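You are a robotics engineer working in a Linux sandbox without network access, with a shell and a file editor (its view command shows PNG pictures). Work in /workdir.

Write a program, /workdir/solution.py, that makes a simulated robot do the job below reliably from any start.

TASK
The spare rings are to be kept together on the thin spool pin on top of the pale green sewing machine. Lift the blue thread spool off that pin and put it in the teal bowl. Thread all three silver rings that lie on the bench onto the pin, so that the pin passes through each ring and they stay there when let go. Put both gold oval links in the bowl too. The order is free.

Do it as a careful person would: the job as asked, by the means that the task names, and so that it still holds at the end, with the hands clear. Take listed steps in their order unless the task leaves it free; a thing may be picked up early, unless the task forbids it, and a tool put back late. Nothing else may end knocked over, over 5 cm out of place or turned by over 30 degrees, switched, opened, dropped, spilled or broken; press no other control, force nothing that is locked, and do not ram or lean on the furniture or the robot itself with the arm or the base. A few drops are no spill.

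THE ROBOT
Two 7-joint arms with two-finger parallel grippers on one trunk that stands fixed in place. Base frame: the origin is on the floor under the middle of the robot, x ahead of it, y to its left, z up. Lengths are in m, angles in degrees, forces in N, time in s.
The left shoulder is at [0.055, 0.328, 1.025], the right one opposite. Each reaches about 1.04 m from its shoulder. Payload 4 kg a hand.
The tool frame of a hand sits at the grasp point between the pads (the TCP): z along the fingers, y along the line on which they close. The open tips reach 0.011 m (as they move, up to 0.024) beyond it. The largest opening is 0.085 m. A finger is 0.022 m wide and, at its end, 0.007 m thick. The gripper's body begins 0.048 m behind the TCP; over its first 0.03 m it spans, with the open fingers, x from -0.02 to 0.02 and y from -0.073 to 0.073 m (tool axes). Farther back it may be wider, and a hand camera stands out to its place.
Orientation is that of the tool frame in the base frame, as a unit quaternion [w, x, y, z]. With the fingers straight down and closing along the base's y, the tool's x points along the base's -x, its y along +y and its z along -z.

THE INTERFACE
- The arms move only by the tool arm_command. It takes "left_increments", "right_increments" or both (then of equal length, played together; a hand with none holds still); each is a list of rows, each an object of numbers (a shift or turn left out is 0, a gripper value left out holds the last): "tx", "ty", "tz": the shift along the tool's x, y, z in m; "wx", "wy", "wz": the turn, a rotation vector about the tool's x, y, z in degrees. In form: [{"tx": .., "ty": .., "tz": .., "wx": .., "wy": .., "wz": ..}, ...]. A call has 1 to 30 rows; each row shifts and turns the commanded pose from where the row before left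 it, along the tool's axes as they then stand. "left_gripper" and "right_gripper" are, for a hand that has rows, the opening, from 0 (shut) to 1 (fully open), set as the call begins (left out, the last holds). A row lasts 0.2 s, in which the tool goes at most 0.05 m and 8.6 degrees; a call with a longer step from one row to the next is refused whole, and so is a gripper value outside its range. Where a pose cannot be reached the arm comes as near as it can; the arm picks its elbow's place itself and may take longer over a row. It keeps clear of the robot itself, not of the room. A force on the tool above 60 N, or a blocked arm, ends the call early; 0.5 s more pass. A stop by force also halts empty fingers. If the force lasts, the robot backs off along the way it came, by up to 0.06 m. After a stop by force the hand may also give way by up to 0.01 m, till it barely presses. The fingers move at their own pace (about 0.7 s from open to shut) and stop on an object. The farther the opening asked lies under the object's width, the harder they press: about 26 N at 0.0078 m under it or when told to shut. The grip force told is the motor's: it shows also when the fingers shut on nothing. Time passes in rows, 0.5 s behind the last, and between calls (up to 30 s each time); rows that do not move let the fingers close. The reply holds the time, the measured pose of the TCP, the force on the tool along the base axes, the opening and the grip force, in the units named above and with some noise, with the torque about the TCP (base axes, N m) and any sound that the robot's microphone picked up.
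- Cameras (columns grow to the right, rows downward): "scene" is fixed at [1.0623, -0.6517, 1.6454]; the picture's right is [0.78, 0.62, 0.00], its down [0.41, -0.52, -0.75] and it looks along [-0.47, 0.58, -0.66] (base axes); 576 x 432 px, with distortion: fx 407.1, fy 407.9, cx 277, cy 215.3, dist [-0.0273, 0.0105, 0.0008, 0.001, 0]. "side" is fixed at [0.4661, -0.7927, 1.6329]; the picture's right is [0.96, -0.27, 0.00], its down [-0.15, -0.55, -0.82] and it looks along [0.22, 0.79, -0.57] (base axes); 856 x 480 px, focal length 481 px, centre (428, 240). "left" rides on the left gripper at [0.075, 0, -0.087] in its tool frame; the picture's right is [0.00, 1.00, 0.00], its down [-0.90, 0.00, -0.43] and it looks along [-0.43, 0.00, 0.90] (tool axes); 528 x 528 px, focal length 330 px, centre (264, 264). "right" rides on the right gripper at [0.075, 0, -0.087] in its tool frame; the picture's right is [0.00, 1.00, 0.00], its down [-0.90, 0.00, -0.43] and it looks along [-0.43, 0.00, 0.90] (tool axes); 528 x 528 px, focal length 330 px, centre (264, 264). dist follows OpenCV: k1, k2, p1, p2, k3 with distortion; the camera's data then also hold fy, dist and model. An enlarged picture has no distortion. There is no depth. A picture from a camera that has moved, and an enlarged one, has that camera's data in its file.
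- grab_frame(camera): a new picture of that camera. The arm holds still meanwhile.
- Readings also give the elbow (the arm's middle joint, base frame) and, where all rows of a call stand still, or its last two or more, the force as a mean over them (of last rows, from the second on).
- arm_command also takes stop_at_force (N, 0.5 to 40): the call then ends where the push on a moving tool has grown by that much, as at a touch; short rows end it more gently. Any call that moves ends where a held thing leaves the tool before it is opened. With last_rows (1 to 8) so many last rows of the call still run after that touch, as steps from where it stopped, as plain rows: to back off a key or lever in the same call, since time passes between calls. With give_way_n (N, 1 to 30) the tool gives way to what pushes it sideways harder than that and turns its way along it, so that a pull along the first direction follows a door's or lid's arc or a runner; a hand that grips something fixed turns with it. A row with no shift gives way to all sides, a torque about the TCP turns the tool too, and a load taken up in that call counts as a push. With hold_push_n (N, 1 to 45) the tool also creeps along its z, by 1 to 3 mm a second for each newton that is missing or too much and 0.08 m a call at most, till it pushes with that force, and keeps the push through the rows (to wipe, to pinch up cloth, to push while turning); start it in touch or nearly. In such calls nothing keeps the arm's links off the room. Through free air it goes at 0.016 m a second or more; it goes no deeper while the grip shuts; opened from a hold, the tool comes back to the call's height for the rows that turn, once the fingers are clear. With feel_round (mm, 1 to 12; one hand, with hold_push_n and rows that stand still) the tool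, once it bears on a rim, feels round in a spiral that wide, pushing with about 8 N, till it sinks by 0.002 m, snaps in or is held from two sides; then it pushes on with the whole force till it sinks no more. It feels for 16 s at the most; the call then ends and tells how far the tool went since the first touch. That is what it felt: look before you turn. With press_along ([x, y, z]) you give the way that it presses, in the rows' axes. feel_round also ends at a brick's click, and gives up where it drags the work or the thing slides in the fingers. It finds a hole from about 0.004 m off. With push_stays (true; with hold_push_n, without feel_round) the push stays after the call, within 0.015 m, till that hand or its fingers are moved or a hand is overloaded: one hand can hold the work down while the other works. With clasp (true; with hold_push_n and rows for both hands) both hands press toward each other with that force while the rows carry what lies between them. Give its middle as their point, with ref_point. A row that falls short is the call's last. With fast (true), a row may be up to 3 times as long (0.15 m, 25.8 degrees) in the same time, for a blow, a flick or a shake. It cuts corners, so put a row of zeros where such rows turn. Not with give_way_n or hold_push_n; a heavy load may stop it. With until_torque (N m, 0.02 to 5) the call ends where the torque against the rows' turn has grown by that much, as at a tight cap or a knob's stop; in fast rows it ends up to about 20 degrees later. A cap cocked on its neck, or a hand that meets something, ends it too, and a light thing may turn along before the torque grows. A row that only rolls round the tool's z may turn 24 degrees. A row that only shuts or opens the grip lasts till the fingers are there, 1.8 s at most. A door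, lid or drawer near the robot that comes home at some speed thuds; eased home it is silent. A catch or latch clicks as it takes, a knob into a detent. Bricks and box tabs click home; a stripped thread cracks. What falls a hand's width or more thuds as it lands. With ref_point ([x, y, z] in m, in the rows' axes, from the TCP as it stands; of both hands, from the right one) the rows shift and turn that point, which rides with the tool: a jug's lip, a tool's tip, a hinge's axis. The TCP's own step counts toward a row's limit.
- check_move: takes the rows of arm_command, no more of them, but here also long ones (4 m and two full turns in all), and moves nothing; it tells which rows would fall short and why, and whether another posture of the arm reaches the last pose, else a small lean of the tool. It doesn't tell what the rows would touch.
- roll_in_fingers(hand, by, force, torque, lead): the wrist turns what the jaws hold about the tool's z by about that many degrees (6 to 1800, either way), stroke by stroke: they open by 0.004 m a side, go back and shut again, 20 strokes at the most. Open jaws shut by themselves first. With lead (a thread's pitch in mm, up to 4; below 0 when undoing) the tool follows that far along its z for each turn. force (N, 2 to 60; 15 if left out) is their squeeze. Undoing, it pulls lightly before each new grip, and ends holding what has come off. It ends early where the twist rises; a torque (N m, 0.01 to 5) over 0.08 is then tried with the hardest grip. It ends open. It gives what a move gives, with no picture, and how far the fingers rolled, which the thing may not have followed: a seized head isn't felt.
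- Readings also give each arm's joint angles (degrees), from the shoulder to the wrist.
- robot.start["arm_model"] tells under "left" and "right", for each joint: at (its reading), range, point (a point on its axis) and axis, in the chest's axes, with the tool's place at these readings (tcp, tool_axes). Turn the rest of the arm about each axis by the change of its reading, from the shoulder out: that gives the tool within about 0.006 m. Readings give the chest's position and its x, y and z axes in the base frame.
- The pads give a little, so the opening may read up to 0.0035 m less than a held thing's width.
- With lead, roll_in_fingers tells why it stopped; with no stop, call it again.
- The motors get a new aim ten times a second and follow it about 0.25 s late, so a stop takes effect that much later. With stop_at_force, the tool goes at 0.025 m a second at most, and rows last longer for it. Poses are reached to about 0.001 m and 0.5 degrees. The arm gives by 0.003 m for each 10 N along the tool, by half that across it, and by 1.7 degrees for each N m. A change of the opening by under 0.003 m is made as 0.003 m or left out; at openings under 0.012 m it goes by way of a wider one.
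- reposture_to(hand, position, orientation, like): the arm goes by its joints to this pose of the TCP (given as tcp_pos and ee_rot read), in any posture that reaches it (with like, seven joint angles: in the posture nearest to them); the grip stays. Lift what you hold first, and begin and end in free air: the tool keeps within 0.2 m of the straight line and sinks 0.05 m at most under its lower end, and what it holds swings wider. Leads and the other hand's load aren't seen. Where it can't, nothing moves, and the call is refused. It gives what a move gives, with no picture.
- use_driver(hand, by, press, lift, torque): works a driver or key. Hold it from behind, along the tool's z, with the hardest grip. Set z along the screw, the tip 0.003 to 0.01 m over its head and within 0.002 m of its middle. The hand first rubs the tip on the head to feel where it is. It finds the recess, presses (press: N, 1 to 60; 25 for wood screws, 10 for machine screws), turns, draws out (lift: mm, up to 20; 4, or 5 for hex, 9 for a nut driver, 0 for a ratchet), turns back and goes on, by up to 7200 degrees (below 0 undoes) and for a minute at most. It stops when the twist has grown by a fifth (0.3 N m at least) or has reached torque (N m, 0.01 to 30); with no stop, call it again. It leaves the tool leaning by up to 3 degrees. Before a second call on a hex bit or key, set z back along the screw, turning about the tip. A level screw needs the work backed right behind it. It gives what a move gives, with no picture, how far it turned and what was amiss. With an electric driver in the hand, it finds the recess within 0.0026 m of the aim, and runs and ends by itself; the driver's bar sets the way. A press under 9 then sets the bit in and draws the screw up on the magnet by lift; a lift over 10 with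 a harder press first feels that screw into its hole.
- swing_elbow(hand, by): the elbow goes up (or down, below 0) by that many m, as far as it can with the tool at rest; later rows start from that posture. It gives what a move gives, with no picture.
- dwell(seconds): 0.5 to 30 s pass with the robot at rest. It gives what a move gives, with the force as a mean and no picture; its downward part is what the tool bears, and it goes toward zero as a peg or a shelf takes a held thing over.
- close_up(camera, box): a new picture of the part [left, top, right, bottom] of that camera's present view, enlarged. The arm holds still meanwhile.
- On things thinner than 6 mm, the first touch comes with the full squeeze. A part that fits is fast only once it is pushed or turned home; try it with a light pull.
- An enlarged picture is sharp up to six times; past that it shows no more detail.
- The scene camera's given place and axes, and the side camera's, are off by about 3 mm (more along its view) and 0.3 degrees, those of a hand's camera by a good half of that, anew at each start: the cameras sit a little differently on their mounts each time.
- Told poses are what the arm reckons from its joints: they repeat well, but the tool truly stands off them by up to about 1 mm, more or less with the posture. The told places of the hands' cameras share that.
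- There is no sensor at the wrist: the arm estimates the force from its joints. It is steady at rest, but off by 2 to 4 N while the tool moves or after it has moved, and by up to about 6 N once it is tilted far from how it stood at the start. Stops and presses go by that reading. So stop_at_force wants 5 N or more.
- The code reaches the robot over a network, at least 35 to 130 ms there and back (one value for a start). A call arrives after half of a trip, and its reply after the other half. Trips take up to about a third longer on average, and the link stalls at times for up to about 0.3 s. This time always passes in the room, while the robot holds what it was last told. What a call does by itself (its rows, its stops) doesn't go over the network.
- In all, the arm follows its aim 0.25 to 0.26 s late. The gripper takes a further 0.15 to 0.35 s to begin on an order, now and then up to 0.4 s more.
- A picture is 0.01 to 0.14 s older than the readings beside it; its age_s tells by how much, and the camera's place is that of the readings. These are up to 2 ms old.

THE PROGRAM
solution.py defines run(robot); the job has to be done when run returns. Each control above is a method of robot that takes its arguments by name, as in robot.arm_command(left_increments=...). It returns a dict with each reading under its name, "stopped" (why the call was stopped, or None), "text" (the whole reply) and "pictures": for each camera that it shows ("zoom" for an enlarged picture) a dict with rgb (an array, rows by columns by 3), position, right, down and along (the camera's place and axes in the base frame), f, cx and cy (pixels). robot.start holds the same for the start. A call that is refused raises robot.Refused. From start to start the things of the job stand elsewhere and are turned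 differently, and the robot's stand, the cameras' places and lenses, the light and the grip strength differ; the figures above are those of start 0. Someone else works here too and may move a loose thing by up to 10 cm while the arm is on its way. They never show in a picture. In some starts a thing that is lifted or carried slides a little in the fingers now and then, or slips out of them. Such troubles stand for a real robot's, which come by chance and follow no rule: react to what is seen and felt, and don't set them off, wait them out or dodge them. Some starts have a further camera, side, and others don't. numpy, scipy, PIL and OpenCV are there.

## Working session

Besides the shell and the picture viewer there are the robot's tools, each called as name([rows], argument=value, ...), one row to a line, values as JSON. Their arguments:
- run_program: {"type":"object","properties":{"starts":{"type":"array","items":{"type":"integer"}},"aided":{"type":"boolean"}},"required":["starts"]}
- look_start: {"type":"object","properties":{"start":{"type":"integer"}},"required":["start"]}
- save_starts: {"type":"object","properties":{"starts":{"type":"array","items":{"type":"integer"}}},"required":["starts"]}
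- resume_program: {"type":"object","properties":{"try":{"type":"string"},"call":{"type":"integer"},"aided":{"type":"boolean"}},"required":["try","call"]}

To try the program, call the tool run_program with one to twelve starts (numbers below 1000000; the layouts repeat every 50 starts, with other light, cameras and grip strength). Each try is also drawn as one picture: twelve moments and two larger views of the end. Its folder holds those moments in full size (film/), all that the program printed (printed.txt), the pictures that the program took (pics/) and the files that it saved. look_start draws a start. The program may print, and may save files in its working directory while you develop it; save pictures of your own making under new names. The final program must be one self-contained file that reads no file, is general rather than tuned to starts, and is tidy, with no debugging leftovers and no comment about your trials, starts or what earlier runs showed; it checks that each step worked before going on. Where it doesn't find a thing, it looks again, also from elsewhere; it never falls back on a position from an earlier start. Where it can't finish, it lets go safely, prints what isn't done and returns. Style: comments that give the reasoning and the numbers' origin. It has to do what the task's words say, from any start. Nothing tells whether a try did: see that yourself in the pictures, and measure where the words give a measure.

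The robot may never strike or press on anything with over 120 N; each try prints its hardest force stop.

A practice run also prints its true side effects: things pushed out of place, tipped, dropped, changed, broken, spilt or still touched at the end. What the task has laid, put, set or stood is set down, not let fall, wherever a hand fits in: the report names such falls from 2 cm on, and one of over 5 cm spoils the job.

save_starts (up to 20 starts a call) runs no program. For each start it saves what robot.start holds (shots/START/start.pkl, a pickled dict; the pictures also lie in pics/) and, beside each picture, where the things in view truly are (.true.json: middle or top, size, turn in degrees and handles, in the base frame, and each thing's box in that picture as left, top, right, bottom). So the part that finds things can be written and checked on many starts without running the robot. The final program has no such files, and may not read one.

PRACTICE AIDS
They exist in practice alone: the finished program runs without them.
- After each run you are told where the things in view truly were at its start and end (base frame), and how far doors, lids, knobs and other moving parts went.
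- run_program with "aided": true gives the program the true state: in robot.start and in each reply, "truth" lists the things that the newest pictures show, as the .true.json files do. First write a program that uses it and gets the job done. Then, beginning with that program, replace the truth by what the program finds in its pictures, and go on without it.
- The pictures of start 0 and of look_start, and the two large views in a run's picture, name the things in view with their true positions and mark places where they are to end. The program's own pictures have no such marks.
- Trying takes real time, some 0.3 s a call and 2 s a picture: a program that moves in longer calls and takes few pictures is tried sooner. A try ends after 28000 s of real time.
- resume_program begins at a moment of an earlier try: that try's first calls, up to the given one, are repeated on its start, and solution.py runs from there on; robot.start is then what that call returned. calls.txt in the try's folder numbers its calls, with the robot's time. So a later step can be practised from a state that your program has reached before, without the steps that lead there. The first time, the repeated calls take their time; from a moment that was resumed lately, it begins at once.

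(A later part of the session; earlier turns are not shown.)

```bash
cd /workdir/dev; wc -l *.py; cat mk.sh; cat p1_geom.py p2_arm.py
```

```text
   16 ds.py
   23 kin.py
   60 lib0.py
   13 mont.py
   31 ov.py
  239 p1_geom.py
  199 p2_arm.py
  182 p3_plan.py
  214 p4_see.py
   52 p4_truth.py
  217 p5_job.py
   32 t_bowl.py
   61 t_col.py
   39 t_loop.py
   26 t_mach.py
   23 t_plan.py
   16 t_slide.py
   15 t_top.py
   50 x_grasp.py
   60 x_slip.py
 1568 total
#!/bin/bash
cd /workdir/dev; cat "$@" > ../solution.py; python3 -m py_compile ../solution.py
import itertools
from dataclasses import dataclass, field

import cv2
import numpy as np
from scipy import ndimage, optimize
from scipy.spatial.transform import Rotation

# ---------------------------------------------------------------------------
# The workplace. Sizes are measured ones, in m. The "site" frame has its origin
# under the spool pin, u towards the wall, v along the machine towards its
# needle; z stays the height above the floor. Where the site lies is seen anew.
# ---------------------------------------------------------------------------
BENCH_Z, BED_Z, TOP_Z, PIN_TOP_Z = 0.800, 0.850, 1.070, 1.110
BENCH_U, BENCH_V = (-0.375, 0.325), (-0.75, 0.41)
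MACHINE = np.array([  # boxes as u, v and z ranges
    [-0.090, 0.090, -0.100, 0.300, BENCH_Z, BED_Z],   # bed
    [-0.060, 0.060, -0.092, 0.010, BED_Z, TOP_Z],     # pillar
    [-0.045, 0.045, 0.000, 0.292, 0.980, TOP_Z],      # arm
    [-0.048, 0.048, 0.222, 0.292, 0.925, TOP_Z]])     # head
FITTINGS = np.array([
    [-0.045, 0.045, -0.124, -0.092, 0.975, 1.065],    # hand wheel
    [-0.074, -0.060, -0.045, -0.005, 0.880, 0.920],   # start button, with room to spare
    [-0.025, 0.030, 0.230, 0.315, BED_Z, 0.940],      # needle, foot and lifter
    [-0.003, 0.003, -0.003, 0.003, TOP_Z, PIN_TOP_Z],  # spool pin
    [0.130, 0.600, -0.450, -0.150, BENCH_Z, 0.890],   # stamp and ink pad
    [0.170, 0.600, -1.000, -0.300, 1.120, 1.700],     # drawers on the wall
    [0.320, 0.600, -2.000, 2.000, 0.000, 2.500],      # wall
    [-0.200, 0.600, 0.600, 2.000, 0.000, 2.500]])     # cabinet

RING_R, RING_WIRE = 0.018, 0.003                      # centre line and wire radius: 42 mm over all
LINK_A, LINK_B, LINK_WIRE = 0.0225, 0.0105, 0.002     # half axes of the centre line: 49 x 25 mm
SPOOL_R, SPOOL_H = 0.016, 0.045
BOWL_R, BOWL_H, BOWL_FLOOR = 0.059, 0.061, 0.007
# The middle of the bowl's wall as (radius, height); the wall is 7 mm thick.
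BOWL_WALL = np.array([[0, .0035], [.018, .0035], [.031, .010], [.043, .021], [.052, .037], [.0585, .0575]])
BOWL_HALF_WALL = 0.0035

UP = np.array([0.0, 0.0, 1.0])
FULL_GAP = 0.085


def heading(degrees):
    """Level unit vectors at these angles from the base's x axis."""
    a = np.radians(degrees)
    return np.stack([np.cos(a), np.sin(a), np.zeros_like(a)], -1)


def bearing(vector):
    return np.degrees(np.arctan2(vector[..., 1], vector[..., 0]))


def wrap(degrees, period=360.0):
    return (degrees + period / 2) % period - period / 2


def grid(*ranges):
    """Every combination of the given values, as one flat array for each range."""
    return [g.ravel().astype(float) for g in np.meshgrid(*ranges, indexing="ij")]


# A pose of a hand is five numbers: the TCP, the azimuth towards which the fingers
# lean, and their tilt from straight down. The jaws then always close along a level
# line, as things that lie flat need, and the camera rides on the upper side.
def tool_axes(azimuth, tilt):
    ahead, t = heading(np.asarray(azimuth, float)), np.radians(tilt)[..., None]
    x, z = ahead * np.cos(t) + UP * np.sin(t), ahead * np.sin(t) - UP * np.cos(t)
    return np.stack([x, np.cross(z, x), z], -1)


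def pose_for(point, azimuth, tilt, in_tool=(0, 0, 0)):
    """The poses that bring the tool's point in_tool to point."""
    azimuth, tilt, _ = np.broadcast_arrays(np.asarray(azimuth, float), np.asarray(tilt, float), point[..., 0])
    offset = (tool_axes(azimuth, tilt) @ np.asarray(in_tool, float)[..., None])[..., 0]
    return np.concatenate([point - offset, azimuth[..., None], tilt[..., None]], -1)


def to_base(poses, points):
    """Points given in the tool frame, for each of the poses."""
    axes = tool_axes(poses[..., 3], poses[..., 4])
    return poses[..., None, :3] + points @ np.swapaxes(axes, -1, -2)


def to_tool(pose, points):
    return (points - pose[:3]) @ tool_axes(pose[3], pose[4])


def shifted(poses, shift):
    moved = np.array(poses, float)
    moved[..., :3] += shift
    return moved


def backed(poses, distance):
    """The poses drawn back along the fingers."""
    return shifted(poses, -distance * tool_axes(poses[..., 3], poses[..., 4])[..., 2])


def between(start, end, step, turn):
    """Poses from start (left out) to end, at most step (m) and turn (degrees) apart."""
    change = end - start
    count = max(1, int(np.ceil(max(np.linalg.norm(change[:3]) / step, np.hypot(*change[3:]) / turn))))
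    return start + change * np.linspace(0, 1, count + 1)[1:, None]


def tip_reach(gap):
    """How far the finger tips stand beyond the TCP. The fingers swing on 57.5 mm
    links, so this grows from 11 mm (open) to 24 mm (shut)."""
    return np.sqrt(0.0575 ** 2 - (gap / 2 - 0.0057) ** 2) - 0.033


def hand_balls(gap):
    """The hand at this opening as balls (x, y, z, radius) in the tool frame."""
    half, tip = gap / 2, tip_reach(gap)
    swing = np.radians(40) - np.arcsin((half - 0.0057) / 0.0575)
    knuckle = (0.0306 + 0.0315 * np.cos(swing) + 0.0038 * np.sin(swing),
               -0.0835 + 0.0315 * np.sin(swing) - 0.0038 * np.cos(swing))
    bars = [  # (y, z) of both ends, half the bar's width along x, radius, count
        ((half + 0.004, tip - 0.004), (half + 0.004, tip - 0.034), 0.0075, 0.004, 5),   # pad
        ((half + 0.008, tip - 0.014), (half + 0.012, tip - 0.040), 0.001, 0.007, 3),    # its back
        ((half + 0.0255, tip - 0.051), knuckle, 0.007, 0.007, 6),                       # outer link
        ((half + 0.0075, tip - 0.0445), (0.0132, -0.0775), 0.013, 0.007, 4)]            # inner link
    balls = [(sx * x, sy * y, z, radius) for a, b, x, radius, count in bars
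             for y, z in np.linspace(a, b, count) for sx in (-1, 1) for sy in (-1, 1)]
    balls += [(0, y, -0.080, 0.020) for y in (-0.042, -0.02, 0, 0.02, 0.042)]           # palm
    balls += [(0, 0, z, 0.042) for z in np.arange(-0.115, -0.28, -0.03)] + [(0, 0, -0.31, 0.06)]
    balls += [(0.082, 0, -0.102, 0.022), (0.056, 0, -0.115, 0.012)]                     # camera
    balls += [(0.055, y, -0.155, 0.025) for y in (-0.028, 0, 0.028)]                    # wrist housing
    balls += [(-0.045, y, z, 0.018) for y in (-0.006, 0.006) for z in (-0.096, -0.112)]  # plug box
    return np.array(balls)


def box_distance(points, boxes):
    """Distance to the nearest of the boxes; below 0 inside one."""
    middle, half = (boxes[:, 1::2] + boxes[:, ::2]) / 2, (boxes[:, 1::2] - boxes[:, ::2]) / 2
    out = np.abs(points[..., None, :] - middle) - half
    return (np.linalg.norm(np.maximum(out, 0), axis=-1) + np.minimum(out.max(-1), 0)).min(-1)


def bowl_distance(points, foot):
    """Distance to the wall of the bowl that stands at foot, from inside or outside."""
    local = points - foot
    flat = np.stack([np.hypot(local[..., 0], local[..., 1]), local[..., 2]], -1)[..., None, :]
    start, edge = BOWL_WALL[:-1], np.diff(BOWL_WALL, axis=0)
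    along = np.clip(((flat - start) * edge).sum(-1) / (edge ** 2).sum(-1), 0, 1)
    return np.linalg.norm(flat - start - along[..., None] * edge, axis=-1).min(-1) - BOWL_HALF_WALL


@dataclass(eq=False)
class Thing:
    """A ring, link or spool. Its axis is a link's length, or a spool's or ring's bore."""
    kind: str
    centre: np.ndarray
    axis: np.ndarray
    score: float = 1.0
    tried: list = field(default_factory=list)   # azimuths of grasps that missed it

    @property
    def half_height(self):
        if self.kind == "spool":
            return SPOOL_H / 2 if abs(self.axis[2]) > 0.7 else SPOOL_R
        return RING_WIRE if self.kind == "ring" else LINK_WIRE

    @property
    def floor(self):
        return self.centre[2] - self.half_height

    @property
    def width(self):
        """As the jaws take it. The ring has twelve flats, and they find two of them."""
        return {"ring": 0.041, "link": 2 * (LINK_B + LINK_WIRE), "spool": 2 * SPOOL_R}[self.kind]

    def dislike(self, azimuth):
        """A cost for coming at it once more from a side that did not work."""
        return sum(2 * np.exp(-(wrap(azimuth - missed, 180) / 25) ** 2) for missed in self.tried)

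    def balls(self):
        """Its shape as balls (x, y, z, radius)."""
        turn = np.radians(np.arange(0, 360, 30))[:, None]
        side = np.cross(self.axis, UP if abs(self.axis[2]) < 0.7 else heading(0.0))
        side /= np.linalg.norm(side)
        circle = np.cos(turn) * side + np.sin(turn) * np.cross(self.axis, side)
        if self.kind == "ring":
            points, radius = RING_R * circle, RING_WIRE
        elif self.kind == "link":
            points, radius = LINK_A * np.cos(turn) * self.axis + LINK_B * np.sin(turn) * side, LINK_WIRE
        else:
            radius = 0.003
            points = np.vstack([(SPOOL_R - radius) * circle + end * (SPOOL_H / 2 - radius) * self.axis
                                for end in (-1, 0, 1)])
        return np.column_stack([self.centre + points, np.full(len(points), radius)])


class Site:
    """Where the machine stands, and with it the bench; and the loose things seen there."""

    def __init__(self, pin, yaw):
        self.pin, self.yaw = np.array([pin[0], pin[1], 0.0]), yaw
        self.bowl = None     # the middle of its foot
        self.things = []     # what still lies about

    @property
    def axes(self):
        return np.column_stack([heading(self.yaw), heading(self.yaw + 90), UP])

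    def local(self, points):
        return (points - self.pin) @ self.axes

    def base(self, points):
        return np.asarray(points, float) @ self.axes.T + self.pin

    def inside_bench(self, points):
        """How far the points lie inside the bench's outline, seen from above."""
        u, v = np.moveaxis(self.local(points)[..., :2], -1, 0)
        return np.minimum(np.minimum(u - BENCH_U[0], BENCH_U[1] - u), np.minimum(v - BENCH_V[0], BENCH_V[1] - v))

    def on_pin(self, thing):
        return np.linalg.norm((thing.centre - self.pin)[:2]) < 0.016 and thing.centre[2] > TOP_Z

    def in_bowl(self, thing):
        return self.bowl is not None and np.linalg.norm((thing.centre - self.bowl)[:2]) < BOWL_R - 0.01

    def clearance(self, poses, balls, floor=None, bowl=True, pin=True, avoid=()):
        """The least free room round these balls of the tool frame, for each pose.
        What lies under the height floor is left out: the fingers are to touch it."""
        points = to_base(poses, balls[:, :3])
        boxes = np.vstack([MACHINE, FITTINGS])
        boxes = boxes[(boxes[:, 5] > (floor or 0) + 1e-4) & (pin | (boxes[:, 5] != PIN_TOP_Z))]
        room = box_distance(self.local(points), boxes)
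        if floor is None:
            room = np.minimum(room, points[..., 2] - BENCH_Z)
        if bowl and self.bowl is not None:
            room = np.minimum(room, bowl_distance(points, self.bowl))
        for thing in avoid:   # as an upright cylinder round it
            radius = {"ring": 0.021, "link": 0.023, "spool": 0.026}[thing.kind]
            out = np.linalg.norm((points - thing.centre)[..., :2], axis=-1) - radius
            room = np.minimum(room, np.maximum(out, points[..., 2] - thing.centre[2] - thing.half_height))
        return (room - balls[:, 3]).min(-1)


# ---------------------------------------------------------------------------
# Moving an arm
# ---------------------------------------------------------------------------
class Setback(Exception):
    """A step did not work; the job looks again and goes on from what it sees."""


class Dropped(Setback):
    """The held thing left the fingers."""


class Arm:
    def __init__(self, robot, hand):
        self.robot, self.hand, self.reading = robot, hand, robot.start
        model = robot.start["arm_model"][hand]
        joints = np.array(model["point"]) + robot.start["chest position"]
        self.upper, self.fore = np.linalg.norm(joints[3] - joints[1]), np.linalg.norm(joints[5] - joints[3])
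        self.palm = np.linalg.norm(np.array(model["tcp"]) - model["point"][5])   # wrist to TCP
        self.shoulder = np.array([*joints[0, :2], joints[1, 2]])
        self.first_axis = np.sign(model["axis"][0][2])
        self.aim = np.zeros(5)  # the commanded pose
        self.sync()
        self.gap = self.read("finger_gap")
        self.load = None        # the balls of the held thing, in the tool frame

    def read(self, name):
        return self.reading[f"{self.hand}_{name}"]

    def measured_axes(self):
        w, x, y, z = self.read("ee_rot")
        return Rotation.from_quat([x, y, z, w]).as_matrix()

    def measured(self):
        """The pose that the arm reports."""
        axes = self.measured_axes()
        azimuth = self.aim[3] + wrap(bearing(axes[:, 1]) + 90 - self.aim[3])
        return np.array([*self.read("tcp_pos"), azimuth, np.degrees(np.arctan2(axes[2, 0], -axes[2, 2]))])

    def sync(self):
        """Rows are steps from the last command, and a stop leaves that command known
        only to 2 mm. At rest in free air the reading tells where it is."""
        self.aim, self.axes = self.measured(), self.measured_axes()

    def balls(self, gap=None):
        hand = hand_balls(self.gap if gap is None else gap)
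        return hand if self.load is None else np.vstack([hand, self.load])

    def facing(self, point):
        """The azimuth of a point as seen from the shoulder."""
        return bearing(np.asarray(point)[..., :3] - self.shoulder)

    def triangle(self, poses):
        """Shoulder to wrist, and the angles from upright of upper arm and forearm, elbow up."""
        wrist = backed(poses, self.palm)[..., :3] - self.shoulder
        span = np.linalg.norm(wrist, axis=-1)
        line = np.arccos(wrist[..., 2] / span)

        def corner(near, far):
            return np.arccos(np.clip((near ** 2 + span ** 2 - far ** 2) / (2 * near * span), -1, 1))
        return wrist, line - corner(self.upper, self.fore), line + corner(self.fore, self.upper)

    def strain(self, poses):
        """0 for a pose that the arm takes with ease, 1 at the edge of what it can do."""
        wrist, _, fore = self.triangle(poses)
        span, plane = np.linalg.norm(wrist, axis=-1), bearing(wrist)
        forearm = heading(plane) * np.sin(fore)[..., None] + UP * np.cos(fore)[..., None]
        fingers = tool_axes(poses[..., 3], poses[..., 4])[..., 2]
        bend = np.degrees(np.arccos(np.clip((forearm * fingers).sum(-1), -1, 1)))
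        return np.maximum.reduce([
            np.zeros_like(span),
            1 - (self.upper + self.fore - 0.006 - span) / 0.06,   # elbow 14 degrees short of straight
            1 - (span - 0.275) / 0.08,                            # elbow 7 degrees short of its stop
            1 - (np.hypot(wrist[..., 0], wrist[..., 1]) - 0.12) / 0.08,   # wrist over the shoulder
            1 - (110 - bend) / 15,                                # the wrist bends 117 degrees
            1 - (140 - np.abs(poses[..., 3] - plane)) / 60])      # the hand rolls 175 degrees

    def take_posture(self, pose):
        """Go by the joints into the working posture: elbow up, camera on top, and
        the three rolling joints at the middle of their range."""
        wrist, upper, fore = self.triangle(pose)
        upper, fore = np.degrees([upper, fore])
        like = [self.first_axis * bearing(wrist), upper, 0, fore - upper, 0, 180 - pose[4] - fore, 0]
        x, y, z, w = Rotation.from_matrix(tool_axes(pose[3], pose[4])).as_quat()
        try:
            self.reading = self.robot.reposture_to(hand=self.hand, position=pose[:3].tolist(), like=[
                float(angle) for angle in like], orientation=[float(c) for c in (w, x, y, z)])
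        except self.robot.Refused as refusal:
            raise Setback(f"the {self.hand} arm cannot take its posture: {refusal}")
        self.aim, self.axes = pose.copy(), tool_axes(pose[3], pose[4])
        self.check_arrival(pose)

    def check_arrival(self, pose):
        now = self.measured()
        if self.reading["stopped"] or np.linalg.norm(now[:3] - pose[:3]) > 0.008 or np.abs(now - pose)[3:].max() > 3:
            self.sync()
            raise Setback(f"the {self.hand} arm did not get there ({self.reading['stopped']})")

    def play(self, poses, **options):
        """One call through up to 30 poses. Says whether it ran to its end."""
        rows, last, axes = [], self.aim, self.axes
        for pose in poses:
            new_axes = tool_axes(pose[3], pose[4])
            step = [*(pose - last)[:3] @ axes, *Rotation.from_matrix(axes.T @ new_axes).as_rotvec(degrees=True)]
            rows.append({name: float(value) for name, value in zip(("tx", "ty", "tz", "wx", "wy", "wz"), step)})
            last, axes = pose, new_axes
        try:
            self.reading = self.robot.arm_command(**{f"{self.hand}_increments": rows}, **options)
        except self.robot.Refused as refusal:
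            raise Setback(f"the {self.hand} arm refuses a move: {refusal}")
        self.aim, self.axes = last.copy(), axes
        if self.reading["stopped"]:
            self.sync()
        if self.load is not None and ("left the tool" in (self.reading["stopped"] or "")
                                      or self.read("finger_gap") < 0.003):
            self.load = None
            raise Dropped("it left the fingers")
        return not self.reading["stopped"]

    def gripper(self, gap):
        """The option of arm_command that sets this opening."""
        self.gap = gap
        return {f"{self.hand}_gripper": float(np.clip(gap / FULL_GAP, 0, 1))}

    def move(self, *stations, step=0.03, **options):
        """Through the stations along straight lines, at step m and 6 degrees a row at most."""
        poses = np.vstack([between(a, b, step, 6.0) for a, b in zip((self.aim, *stations), stations)])
        for part in np.array_split(poses, int(np.ceil(len(poses) / 30))):
            self.play(part, **options)
            self.check_arrival(part[-1])

    def feel(self, goal, step=0.003):
        """Creep towards goal. Says whether something was touched on the way."""
        poses = between(self.aim, goal, step, 2.0)
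        parts = np.array_split(poses, int(np.ceil(len(poses) / 30)))
        return not all(self.play(part, stop_at_force=6) for part in parts)

    def set_gap(self, gap):
        """Set the fingers, which lets go of what they hold. Gives the opening reached."""
        self.load, before = None, self.read("finger_gap")
        options = self.gripper(gap)
        for _ in range(3):   # until they stand; the gripper may begin late
            self.play([self.aim], **options)
            self.gap = self.read("finger_gap")
            if abs(self.gap - gap) < 0.002 or (abs(self.gap - before) > 0.003 and self.read("grip_force") > 10):
                break
        return self.gap

    def route(self, site, goal, shun=None):
        """The shortest free way to goal with at most two stations between. These lie
        above and in front of its two ends, where the bench is open."""
        start, balls = self.aim, self.balls()
        ends = np.array([start, goal])
        # 25 mm of room, but near an end no more than there is at that end.
        end_room = np.minimum(site.clearance(ends, balls), 0.025) - 0.002
        allowed = max(1.0, self.strain(ends).max() + 0.02)
        front = -heading(site.yaw)

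        def stations(end, other):
            heights = sorted({end[2], end[2] + 0.04, end[2] + 0.09, max(other[2], end[2]), 1.0, 1.17, 1.23})
            return [np.array([*(end[:3] + back * front)[:2], z, *(end[3:] + share * (other - end)[3:])])
                    for z in heights if z >= min(end[2], other[2])
                    for back in (0, 0.06, 0.12, 0.2) for share in (0, 0.5, 1)]

        def length(a, b):
            return np.linalg.norm((b - a)[:3]) + 0.001 * np.hypot(*(b - a)[3:])

        known = {}

        def leg_cost(a, b):
            key = a.tobytes() + b.tobytes()
            if key not in known:
                poses = between(a, b, 0.012, 5.0)
                away = np.linalg.norm(poses[:, None, :3] - ends[:, :3], axis=-1)
                need = np.minimum(0.025, (end_room + 0.2 * away).min(1))
                free = self.strain(poses).max() <= allowed and (site.clearance(poses, balls) >= need).all()
                risk = shun(poses).mean() if free and shun else 0
                known[key] = length(a, b) * (1 + 3 * risk) if free else np.inf
            return known[key]

        ways = [[start, goal]] + [[start, a, b, goal] for a in stations(start, goal) for b in stations(goal, start)]
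        lengths = [sum(length(a, b) for a, b in zip(way, way[1:])) + 0.005 * len(way) for way in ways]
        best, best_cost = None, np.inf
        for index in np.argsort(lengths):
            if lengths[index] >= best_cost:
                break
            way, cost = ways[index], 0.005 * len(ways[index])
            for leg in (0, -2, 1)[:len(way) - 1]:   # the outer legs are shared by many ways
                cost += leg_cost(way[leg], way[leg + 1]) if cost < best_cost else 0
            if cost < best_cost:
                best, best_cost = way, cost
        if best is None:
            raise Setback(f"no free way for the {self.hand} hand")
        return [b for a, b in zip(best, best[1:]) if length(a, b) > 1e-6] or [goal]

    def travel(self, site, goal, gap=None, shun=None):
        """Go to goal by a free way, and set the empty fingers meanwhile."""
        options = {} if gap is None else self.gripper(gap)
        self.move(*self.route(site, goal, shun), step=0.04 if self.load is None else 0.025, **options)
```

```bash
cd /workdir/dev; cat p3_plan.py
```

```text
# ---------------------------------------------------------------------------
# Choosing grasps and releases. Candidates are scored by a cost without unit:
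# about 1 for each thing that is a little awkward, infinite for what cannot be.
# ---------------------------------------------------------------------------
SPOOL_LIFT = PIN_TOP_Z - TOP_Z + 0.012
LET_GO = 0.010   # the jaws open by this much to release


@dataclass
class Grasp:
    arm: Arm
    pose: np.ndarray    # with the jaws shut on the thing
    width: float        # of the thing between them
    opening: float      # of the jaws on the way there
    cost: float
    drag_to: np.ndarray = None   # where the hand draws the thing, if it is not to be lifted


def look_pose(poses):
    """Where the hand stops for a close look before a grasp: the thing shows just
    above the finger tips, and these are still higher than the bowl's rim."""
    return shifted(backed(poses, 0.07), 0.035 * UP)


def crowding(room):
    """A cost that grows as the free room falls under 15 mm."""
    return np.where(room < 0.002, np.inf, 4 * np.clip(1 - room / 0.015, 0, 1) ** 2)


def effort(arm, *pose_sets):
    """A cost for the hardest of the poses."""
    strain = np.max([arm.strain(poses) for poses in pose_sets], axis=0)
    return np.where(strain > 0.9, np.inf, strain ** 2)


def threading_poses(site, arm, centre, bore):
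    """For a ring with this centre and bore in the tool frame: the poses over the pin
    and down on the machine, and the cost, for the best lean of the hand. The pin is
    too far away to be reached from above, so the hand leans about as it did when it
    took the ring."""
    azimuth, tilt = grid(arm.facing(site.pin) + np.arange(-30, 31, 10), np.arange(10, 76, 2))
    slant = np.arccos(np.abs(tool_axes(azimuth, tilt) @ bore)[:, 2].clip(0, 1))
    half = (RING_WIRE + RING_R * np.sin(slant))[:, None]
    over = pose_for(site.pin + UP * (PIN_TOP_Z + 0.008 + half), azimuth, tilt, centre)
    down = pose_for(site.pin + UP * (TOP_Z + half), azimuth, tilt, centre)
    hand = hand_balls(0.055)
    cost = (effort(arm, over, down) + (np.degrees(slant) / 25) ** 2 + ((azimuth - arm.facing(site.pin)) / 40) ** 2
            + crowding(site.clearance(down, hand[hand[:, 2] < -0.015], pin=False)) / 2)
    best = np.argmin(cost)
    return over[best], down[best], cost[best]


def bowl_release(site, arm, load, gap):
    """The pose in which the hand lets go of this load in the bowl, and the cost. The
    knuckles are as wide as the bowl, so the more the hand leans, the less deep it gets."""
    tilt, ahead = grid(np.arange(0, 51, 5), (-0.006, 0, 0.006, 0.012))
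    height = np.arange(0.060, 0.004, -0.002)
    poses = pose_for(ahead[:, None] * heading(0.0) + height[:, None, None] * UP, 0 * tilt, tilt, load[:, :3].mean(0))

    def room(balls):
        return (bowl_distance(to_base(poses, balls[:, :3]), np.zeros(3)) - balls[:, 3]).min(-1)
    # 5 mm for the hand, as the bowl is 3 mm out of round and is seen to 2 mm.
    depth = np.cumprod((room(hand_balls(gap)) > 0.005) & (room(load) > 0), axis=0).sum(0) - 1
    lean, azimuth = grid(np.flatnonzero(depth >= 0), arm.facing(site.bowl) + np.arange(-90, 91, 15))
    lean = lean.astype(int)
    reach, _, z, _, tilt = poses[depth[lean], lean].T
    poses = np.column_stack([site.bowl + heading(azimuth) * reach[:, None] + UP * z[:, None], azimuth, tilt])
    cost = (effort(arm, poses, backed(poses, 0.09))
            + crowding(site.clearance(poses, hand_balls(gap), floor=BENCH_Z, bowl=False))
            + ((height[depth[lean]] - BOWL_FLOOR) / 0.02) ** 2 + (tilt / 40) ** 2
            + ((azimuth - arm.facing(site.bowl)) / 90) ** 2)
    best = np.argmin(cost)
    return poses[best], cost[best]


def held_balls(thing, pose):
    balls = thing.balls()
    return np.column_stack([to_tool(pose, balls[:, :3]), balls[:, 3]])


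def grasp_pose(thing, azimuth, tilt, width):
    """The poses that shut the jaws to this width on a thing."""
    if thing.kind == "spool":   # a little above its middle, so that the tips clear what it rests on
        return pose_for(thing.centre + 0.005 * UP, azimuth, tilt, (0, 0, 0.010))
    # Upright fingers only catch the upper slope of a thin wire and squeeze it out.
    # Leaning, with the corners of the tips on the surface, they get at its widest part.
    corner = thing.centre - thing.half_height * UP + 0.0015 * heading(azimuth)
    return pose_for(corner, azimuth, tilt, (-0.011, 0, tip_reach(width)))


def approach_room(site, thing, poses, gap):
    """The free room round the hand on its way down to a thing."""
    others = [other for other in site.things if other is not thing and gap > 0]
    return np.min([site.clearance(poses + share * (look_pose(poses) - poses), hand_balls(gap),
                                  floor=thing.floor, avoid=others) for share in (0, 0.15, 0.5, 1)], axis=0)


def grasps_of_lying(site, arm, thing):
    """Grasps on a thing that lies or stands on a surface, the best first."""
    facing = arm.facing(thing.centre)
    # A link is held from 30 degrees of tilt on, the thicker ring also with less.
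    least, best = {"link": (32, 44), "ring": (20, 44), "spool": (0, 15)}[thing.kind]
    tilts = np.arange(least, 57, 4)
    if abs(thing.axis[2]) > 0.7:   # round from above
        ways = [(thing.width, facing + np.arange(-130, 131, 10), np.zeros(27))]
    else:   # across its length, where it settles in the jaws by itself
        half_turn, skew = grid((0, 180), np.arange(-20, 21, 5))
        along = bearing(thing.axis) + half_turn + skew
        ways = [(thing.width, along, (skew / 12) ** 2)]
        if thing.kind == "spool":   # or by its flat ends
            ways.append((SPOOL_H, along + 90, 1 + (skew / 8) ** 2))
    grasps = []
    for width, azimuths, costs in ways:
        azimuth, tilt = grid(facing + wrap(azimuths - facing), tilts)
        poses = grasp_pose(thing, azimuth, tilt, width)
        cost = (np.repeat(costs, len(tilts)) + effort(arm, poses, look_pose(poses))
                + ((tilt - best) / 15) ** 2 + ((azimuth - facing) / 100) ** 2 + thing.dislike(azimuth))
        poses, cost = poses[np.isfinite(cost)], cost[np.isfinite(cost)]
        for spare, extra in ((0.016, 0), (0.009, 1)):   # 8 mm a side, in a tight place 4.5
            total = cost + extra + crowding(approach_room(site, thing, poses, width + spare))
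            grasps += [Grasp(arm, pose, width, width + spare, c) for pose, c in zip(poses, total) if np.isfinite(c)]
    return sorted(grasps, key=lambda grasp: grasp.cost)


def grasps_on_pin(site, arm, spool):
    """The same for the spool on its pin, which has to come straight up by the pin's length."""
    facing = arm.facing(spool.centre)
    azimuth, tilt = grid(facing + np.arange(-30, 31, 10), np.arange(20, 81, 2))
    poses, opening = grasp_pose(spool, azimuth, tilt, spool.width), spool.width + 0.024
    cost = (effort(arm, poses, shifted(poses, SPOOL_LIFT * UP)) + (tilt / 70) ** 2 + ((azimuth - facing) / 40) ** 2
            + crowding(site.clearance(poses, hand_balls(opening), pin=False)) / 2)
    return [Grasp(arm, poses[i], spool.width, opening, cost[i]) for i in np.argsort(cost) if np.isfinite(cost[i])]


def choose_grasp(site, arms, thing):
    """The best grasp of any of the arms, counting what it takes to put the thing away."""
    best = None
    for arm in arms:
        tilts = set()   # the tilt settles how the thing sits in the hand, so each is followed up once
        for grasp in (grasps_on_pin if site.on_pin(thing) else grasps_of_lying)(site, arm, thing):
            if best and grasp.cost >= best.cost:
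                break
            if grasp.pose[4] in tilts:
                continue
            tilts.add(grasp.pose[4])
            if thing.kind == "ring":
                bore = to_tool(grasp.pose, grasp.pose[:3] + UP)
                grasp.cost += threading_poses(site, arm, to_tool(grasp.pose, thing.centre), bore)[-1]
            else:
                grasp.cost += bowl_release(site, arm, held_balls(thing, grasp.pose), grasp.width + LET_GO)[-1]
            if grasp.cost < (best.cost if best else np.inf):
                best = grasp
    return best


def choose_drag(site, arms, thing):
    """For a ring or link that is too hemmed in to be lifted: the shut fingers, which
    need less room, reach into its hole and draw it out into the open."""
    options = []
    for arm in arms:
        azimuth, tilt = grid(arm.facing(thing.centre) + np.arange(-120, 121, 15), (16, 24, 32, 44))
        poses = grasp_pose(thing, azimuth, tilt, 0)
        cost = (effort(arm, poses, look_pose(poses)) + crowding(approach_room(site, thing, poses, 0))
                + ((azimuth - arm.facing(thing.centre)) / 100) ** 2 + thing.dislike(azimuth))
        if thing.kind == "link":   # the two tips side by side fit best along its length
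            cost += np.cos(np.radians(azimuth - bearing(thing.axis))) ** 2
        options.append(Grasp(arm, poses[np.argmin(cost)], 0, 0, cost.min()))
    drag = min(options, key=lambda option: option.cost)
    others = [other for other in site.things if other is not thing]
    direction, distance = grid(np.arange(0, 360, 15), (0.05, 0.08, 0.11, 0.14))
    shift = distance[:, None] * heading(direction)
    way = drag.pose + np.linspace(0, 1, 9)[:, None, None] * np.pad(shift, ((0, 0), (0, 2)))
    balls = np.vstack([hand_balls(0), held_balls(thing, drag.pose)])
    room = site.clearance(way, balls, floor=thing.floor, avoid=others)
    free = (room.min(0) >= min(room[0, 0], 0.006) - 0.001) & (site.inside_bench(thing.centre + shift) > 0.04)
    # The farther it ends from everything, up to a hand's width, the more ways there are to lift it.
    space = site.clearance(pose_for(thing.centre + shift + 0.03 * UP, 0, 0), np.zeros((1, 4)), floor=thing.floor)
    cost = np.where(free, effort(drag.arm, *way) + distance / 0.1 + np.clip(0.09 - space, 0, 1) / 0.012, np.inf)
    drag.drag_to = way[-1, np.argmin(cost)]
    return drag if np.isfinite(drag.cost + cost.min()) else None
```

```bash
cd /workdir/dev; cat p4_see.py
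```

```text
# ---------------------------------------------------------------------------
# Seeing. Each thing has a known shape and rests on a known surface, so it is found
# by trying places for it and scoring, up to 1, how well the picture agrees.
#
# Colours are logarithms, so that shade leaves them alone and a colour cast only
# shifts them: brightness, blue over yellow, and green over red. Measured:
#           wood    ring    link    machine   bowl's rim   thread
#   blue   -0.54   -0.11   -0.84     0.00       0.13        0.55
#   green  -0.21   -0.03   -0.26     0.12       0.28        0.30
# ---------------------------------------------------------------------------
LIGHT, BLUE, GREEN = range(3)
# Half axes of a loop, and how far beside it the background is read.
LOOPS = {"ring": (RING_R, RING_R, 0.007), "link": (LINK_A, LINK_B, 0.0055), "bowl": (BOWL_R, BOWL_R, 0.009),
         "bore": (0.0055, 0.0055, 0.003), "rosette": (0.040, 0.040, 0.030)}
SEEN = 0.5   # the least score of a find


class View:
    """A picture with its camera."""

    def __init__(self, picture, on_hand=False):
        self.on_hand = on_hand
        self.origin = np.array(picture["position"], float)
        self.axes = np.column_stack([picture[name] for name in ("right", "down", "along")])
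        self.focal = np.array([picture["f"], picture.get("fy", picture["f"])])
        self.middle = np.array([picture["cx"], picture["cy"]]) - 0.5
        self.radial = picture.get("dist", (0, 0))[:2]   # the other terms stay under a pixel
        logs = np.log(cv2.GaussianBlur(np.asarray(picture["rgb"], np.float32), (0, 0), 0.6) + 10)
        self.colour = np.dstack([logs.mean(2), logs[..., 2] - logs[..., :2].mean(2), logs[..., 1] - logs[..., 0]])

    def pixels(self, points):
        local = (points - self.origin) @ self.axes
        flat = local[..., :2] / np.maximum(local[..., 2:], 0.01)
        square = np.minimum((flat ** 2).sum(-1, keepdims=True), 2)
        return flat * (1 + self.radial[0] * square + self.radial[1] * square ** 2) * self.focal + self.middle

    def shows(self, points):
        pixels = self.pixels(points)
        # A hand's own fingers fill its picture from 5 degrees under the middle on, but for a strip between them.
        across, down = np.moveaxis((pixels - self.middle) / self.focal, -1, 0)
        fingers = (down > 0.09) & ((np.abs(across) > 0.1) | (down > 0.45)) & self.on_hand
        return ((pixels > 0) & (pixels < self.colour.shape[1::-1])).all(-1) & ~fingers

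    def point_at(self, pixel, height):
        ray = self.axes @ [*((pixel - self.middle) / self.focal), 1]
        return self.origin + ray * (height - self.origin[2]) / min(ray[2], -0.01)

    def sample(self, points):
        """The colours at a table of points, channel by channel."""
        pixels = self.pixels(points).astype(np.float32)
        colours = cv2.remap(self.colour, pixels, None, cv2.INTER_LINEAR, borderMode=cv2.BORDER_REPLICATE)
        return np.ascontiguousarray(np.moveaxis(colours, -1, 0))


def level_grid(middle, half, pitch):
    """A table of points round middle, out to half along x and y."""
    x, y = (np.arange(-count, count + 1) * pitch for count in np.ceil(np.broadcast_to(half, 2) / pitch))
    return middle + np.stack(np.broadcast_arrays(x[:, None], y, 0), -1)


def peak_weights(scores, depth=0.02):
    """Weights for a mean over the top of a peak, which is steadier than its very best place."""
    weights = np.maximum(scores - scores.max() + depth, 0)
    return weights / weights.sum()


def eased(contrast, half):
    """From 0 towards 1 as a contrast grows; 0.5 at half."""
    contrast = np.maximum(contrast, 0)
    return contrast / (contrast + half)


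def loop_evidence(kind, inner, wire, outer):
    """How far a spot looks like a piece of the loop, from its colour and those on its two sides.
    Each contrast is measured by about half of what a blurred camera leaves of it."""
    if kind == "link":   # gold is yellower than anything that it can lie on
        return eased(np.minimum(inner[BLUE], outer[BLUE]) - wire[BLUE], 0.08)
    if kind == "bore":   # a standing spool's wooden top, round the dark, colourless hole of 7 mm
        hole = np.minimum(wire[LIGHT], outer[LIGHT]) - inner[LIGHT] + inner[BLUE] - wire[BLUE]
        return eased(hole, 0.2) * (np.maximum(wire[BLUE], outer[BLUE]) < -0.25)
    if kind == "rosette":   # red or blue pleats round a white button
        return np.float32(((wire[BLUE] > 0.3) | (wire[GREEN] < -0.42)) & (np.hypot(*inner[BLUE:]) < 0.3))
    if kind == "bowl":   # teal against the white inside; the outer wall is teal too
        teal = np.minimum(wire[GREEN] - inner[GREEN], wire[GREEN] - outer[GREEN] + 0.15)
        return eased(teal, 0.06) * (inner[BLUE] > -0.3) * (inner[LIGHT] > 4.3)
    # A ring differs from what lies on both sides of it, and that is one and the same surface.
    ridge = np.tensordot(np.float32([0.15, 1, 4]), (wire - inner) * (wire - outer), 1)
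    step = np.hypot(*(inner - outer)[BLUE:])
    tint = np.hypot(*wire[BLUE:]) - np.maximum(np.hypot(*outer[BLUE:]), 0.2)   # and it is greyer than that
    return eased(np.sqrt(np.maximum(ridge, 0)) - 0.5 * step - np.maximum(tint, 0), 0.1)


def loop_scores(view, kind, middle, half, pitch, yaws):
    """The places round middle, and for each yaw the score of a level loop at each of them."""
    a, b, aside = LOOPS[kind]
    places = level_grid(middle, half, pitch)
    patch = view.sample(level_grid(middle, np.add(half, a + aside + 2 * pitch), pitch))
    if kind == "bowl":   # its rim is 3 mm wide and as much out of round
        patch[GREEN] = ndimage.maximum_filter(patch[GREEN], round(0.0045 / pitch))
    margin = (np.array(patch.shape[1:]) - places.shape[:2]) // 2

    def beside(offset):
        x, y = margin + np.round([offset.real / pitch, offset.imag / pitch]).astype(int)
        return patch[:, x:x + places.shape[0], y:y + places.shape[1]]

    turn = np.radians(np.arange(0, 360, 18))
    wire, normal = a * np.cos(turn) + 1j * b * np.sin(turn), np.exp(1j * np.arctan2(a * np.sin(turn), b * np.cos(turn)))
    return places, np.array([
        sum(loop_evidence(kind, *(beside((point + side * aside * out) * spin) for side in (-1, 0, 1)))
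            for point, out in zip(wire, normal)) / len(turn) for spin in np.exp(1j * np.radians(yaws))])


def find_loops(view, kind, middle, half, allowed=lambda points: True, least=SEEN):
    """Rings, links or bowls' rims at the height of middle and within half of it, the best first."""
    yaws = np.arange(0, 180, 15) if kind == "link" else np.zeros(1)
    places, scores = loop_scores(view, kind, middle, half, 0.0015, yaws)
    best = scores.max(0)
    peaks = np.argwhere((best == ndimage.maximum_filter(best, 13)) & (best > 0.8 * least) & view.shows(places))
    found = []
    for x, y in sorted(peaks, key=lambda peak: -best[tuple(peak)]):
        if not allowed(places[x, y]) or any(np.linalg.norm(places[x, y] - thing.centre) < 0.012 for thing in found):
            continue
        fine_yaws = yaws[scores[:, x, y].argmax()] + (np.arange(-12, 13, 3) if kind == "link" else np.zeros(1))
        near, fine = loop_scores(view, kind, places[x, y], 0.005, 0.0005, fine_yaws)
        weights = peak_weights(fine)
        axis = heading(weights.sum((1, 2)) @ fine_yaws) if kind == "link" else UP
        if fine.max() > least:
            found.append(Thing(kind, np.tensordot(weights.sum(0), near, 2), axis, fine.max()))
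    return sorted(found, key=lambda thing: -thing.score)


def spool_scores(view, centres, axis):
    """Scores for a spool with this axis: blue all over the near side of its thread, which
    is 29 mm thick and 37 mm long, not blue just beside that, and wood on its flanges."""
    sight = view.origin - centres
    side = np.cross(axis, sight)
    side /= np.linalg.norm(side, axis=-1, keepdims=True)
    front, end = np.cross(side, axis), np.sign(sight @ axis)[:, None] * axis

    def blueness(radius, angles, lengths):
        angle, length = grid(np.radians(angles), lengths)
        spots = np.column_stack([radius * np.cos(angle), radius * np.sin(angle), length])
        return view.sample(centres[:, None] + spots @ np.stack([front, side, end], 1))[BLUE]

    thread = np.tanh((blueness(0.0145, (-62, -35, 0, 35, 62), (-0.016, -0.008, 0, 0.007, 0.013)) - 0.1) / 0.15)
    beside = np.tanh((blueness(0.0175, (-90, 90), (-0.016, -0.008, 0, 0.008, 0.016)) - 0.1) / 0.15)
    flanges = np.hstack([blueness(SPOOL_R, (-40, 0, 40), (-0.021, 0.021)),
                         blueness(0.0135, np.arange(0, 360, 45), (SPOOL_H / 2,))])
    wood = np.tanh((-0.15 - flanges) / 0.15)
    return np.minimum(thread.mean(1), (thread.mean(1) - beside.mean(1) + wood.mean(1)) / 3)


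def find_spools(view, middle, half, allowed=lambda points: True, least=SEEN, lying=True):
    """The same for the spool, standing or lying on the surface on which middle is."""
    found = []
    for axis in [UP, *heading(np.arange(0.0, 180, 12))][:None if lying else 1]:
        spool = Thing("spool", middle, axis, 0)
        places = level_grid(middle + spool.half_height * UP, half, 0.003)
        places = places[ndimage.maximum_filter(view.sample(places)[BLUE], 9) > 0.25]
        places = places[view.shows(places) & allowed(places)][:30000]
        if len(places):
            near = level_grid(places[spool_scores(view, places, axis).argmax()], 0.005, 0.0005).reshape(-1, 3)
            scores = spool_scores(view, near, axis)
            spool.centre, spool.score = peak_weights(scores) @ near, scores.max()
            found.append(spool)
    return sorted((spool for spool in found if spool.score > least), key=lambda spool: -spool.score)[:1]


def find_machine(views, guess=None):
    """The site at which the machine's outline is pale green within and not green round
    about, and its score. A guess is refined; without one, each large green patch is tried."""
    corners = np.array([list(itertools.product(*box.reshape(3, 2))) for box in MACHINE])
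    wider = corners + 0.04 * np.sign(corners - corners.mean(1, keepdims=True)) * [1, 1, 0.5]
    # From -1 for wood to 1. What is dark is the cabinet or a finger, and counts for nothing.
    greens = [np.clip((view.colour[..., GREEN] + 0.06) / 0.12, -1, 1.0 * (view.colour[..., LIGHT] > 4.6))
              for view in views]

    def site_at(place):   # place holds the bed's middle and the yaw, which hardly affect each other
        return Site(place[:2] - MACHINE[0, 2:4].mean() * heading(place[2] + 90)[:2], place[2])

    def score(place):
        site, sums, areas = site_at(place), np.zeros(2), np.full(2, 1000.0)   # a mere sliver is to score low
        for view, green in zip(views, greens):
            zones = np.zeros(green.shape, np.uint8)
            for zone, boxes in enumerate((wider, corners), 1):
                for box in view.pixels(site.base(boxes)):
                    cv2.fillConvexPoly(zones, cv2.convexHull((16 * box).astype(np.int32)), zone, shift=4)
            for zone in (0, 1):
                values = green[zones == zone + 1]
                sums[zone], areas[zone] = sums[zone] + values.sum(), areas[zone] + len(values)
        return np.diff(sums / areas)[0] / 2

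    def refined(place):
        for size in (1, 0.3):
            simplex = place + size * np.vstack([np.zeros(3), np.diag([0.02, 0.02, 6])])
            place = optimize.minimize(lambda place: -score(place), place, method="Nelder-Mead", options={
                "initial_simplex": simplex, "maxfev": 80}).x
        return place

    places = [np.array([*guess.base([0, MACHINE[0, 2:4].mean(), 0])[:2], guess.yaw])] if guess else []
    for view, green in zip(views, greens if guess is None else ()):
        _, _, stats, centres = cv2.connectedComponentsWithStats(np.uint8(cv2.blur(green, (9, 9)) > 0.7))
        for index in 1 + np.argsort(-stats[1:, cv2.CC_STAT_AREA])[:6]:
            point = view.point_at(centres[index], (BED_Z + TOP_Z) / 2)
            if stats[index, cv2.CC_STAT_AREA] > 500 and np.hypot(*point[:2]) < 1.4:   # within reach,
                near = grid((-0.05, 0, 0.05), (-0.05, 0, 0.05), np.arange(-75, 76, 15))   # its front to the robot
                places.append(max(np.column_stack(near) + [*point[:2], bearing(point)], key=score))
    if not places:
        return None, 0
    place = max(map(refined, places), key=score)
    DEBUG[:] = sorted([(round(score(p), 2), p.round(2)) for p in map(refined, places)], key=lambda x: -x[0]) if DEBUG is not None else []
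    return site_at(place), score(place)
```

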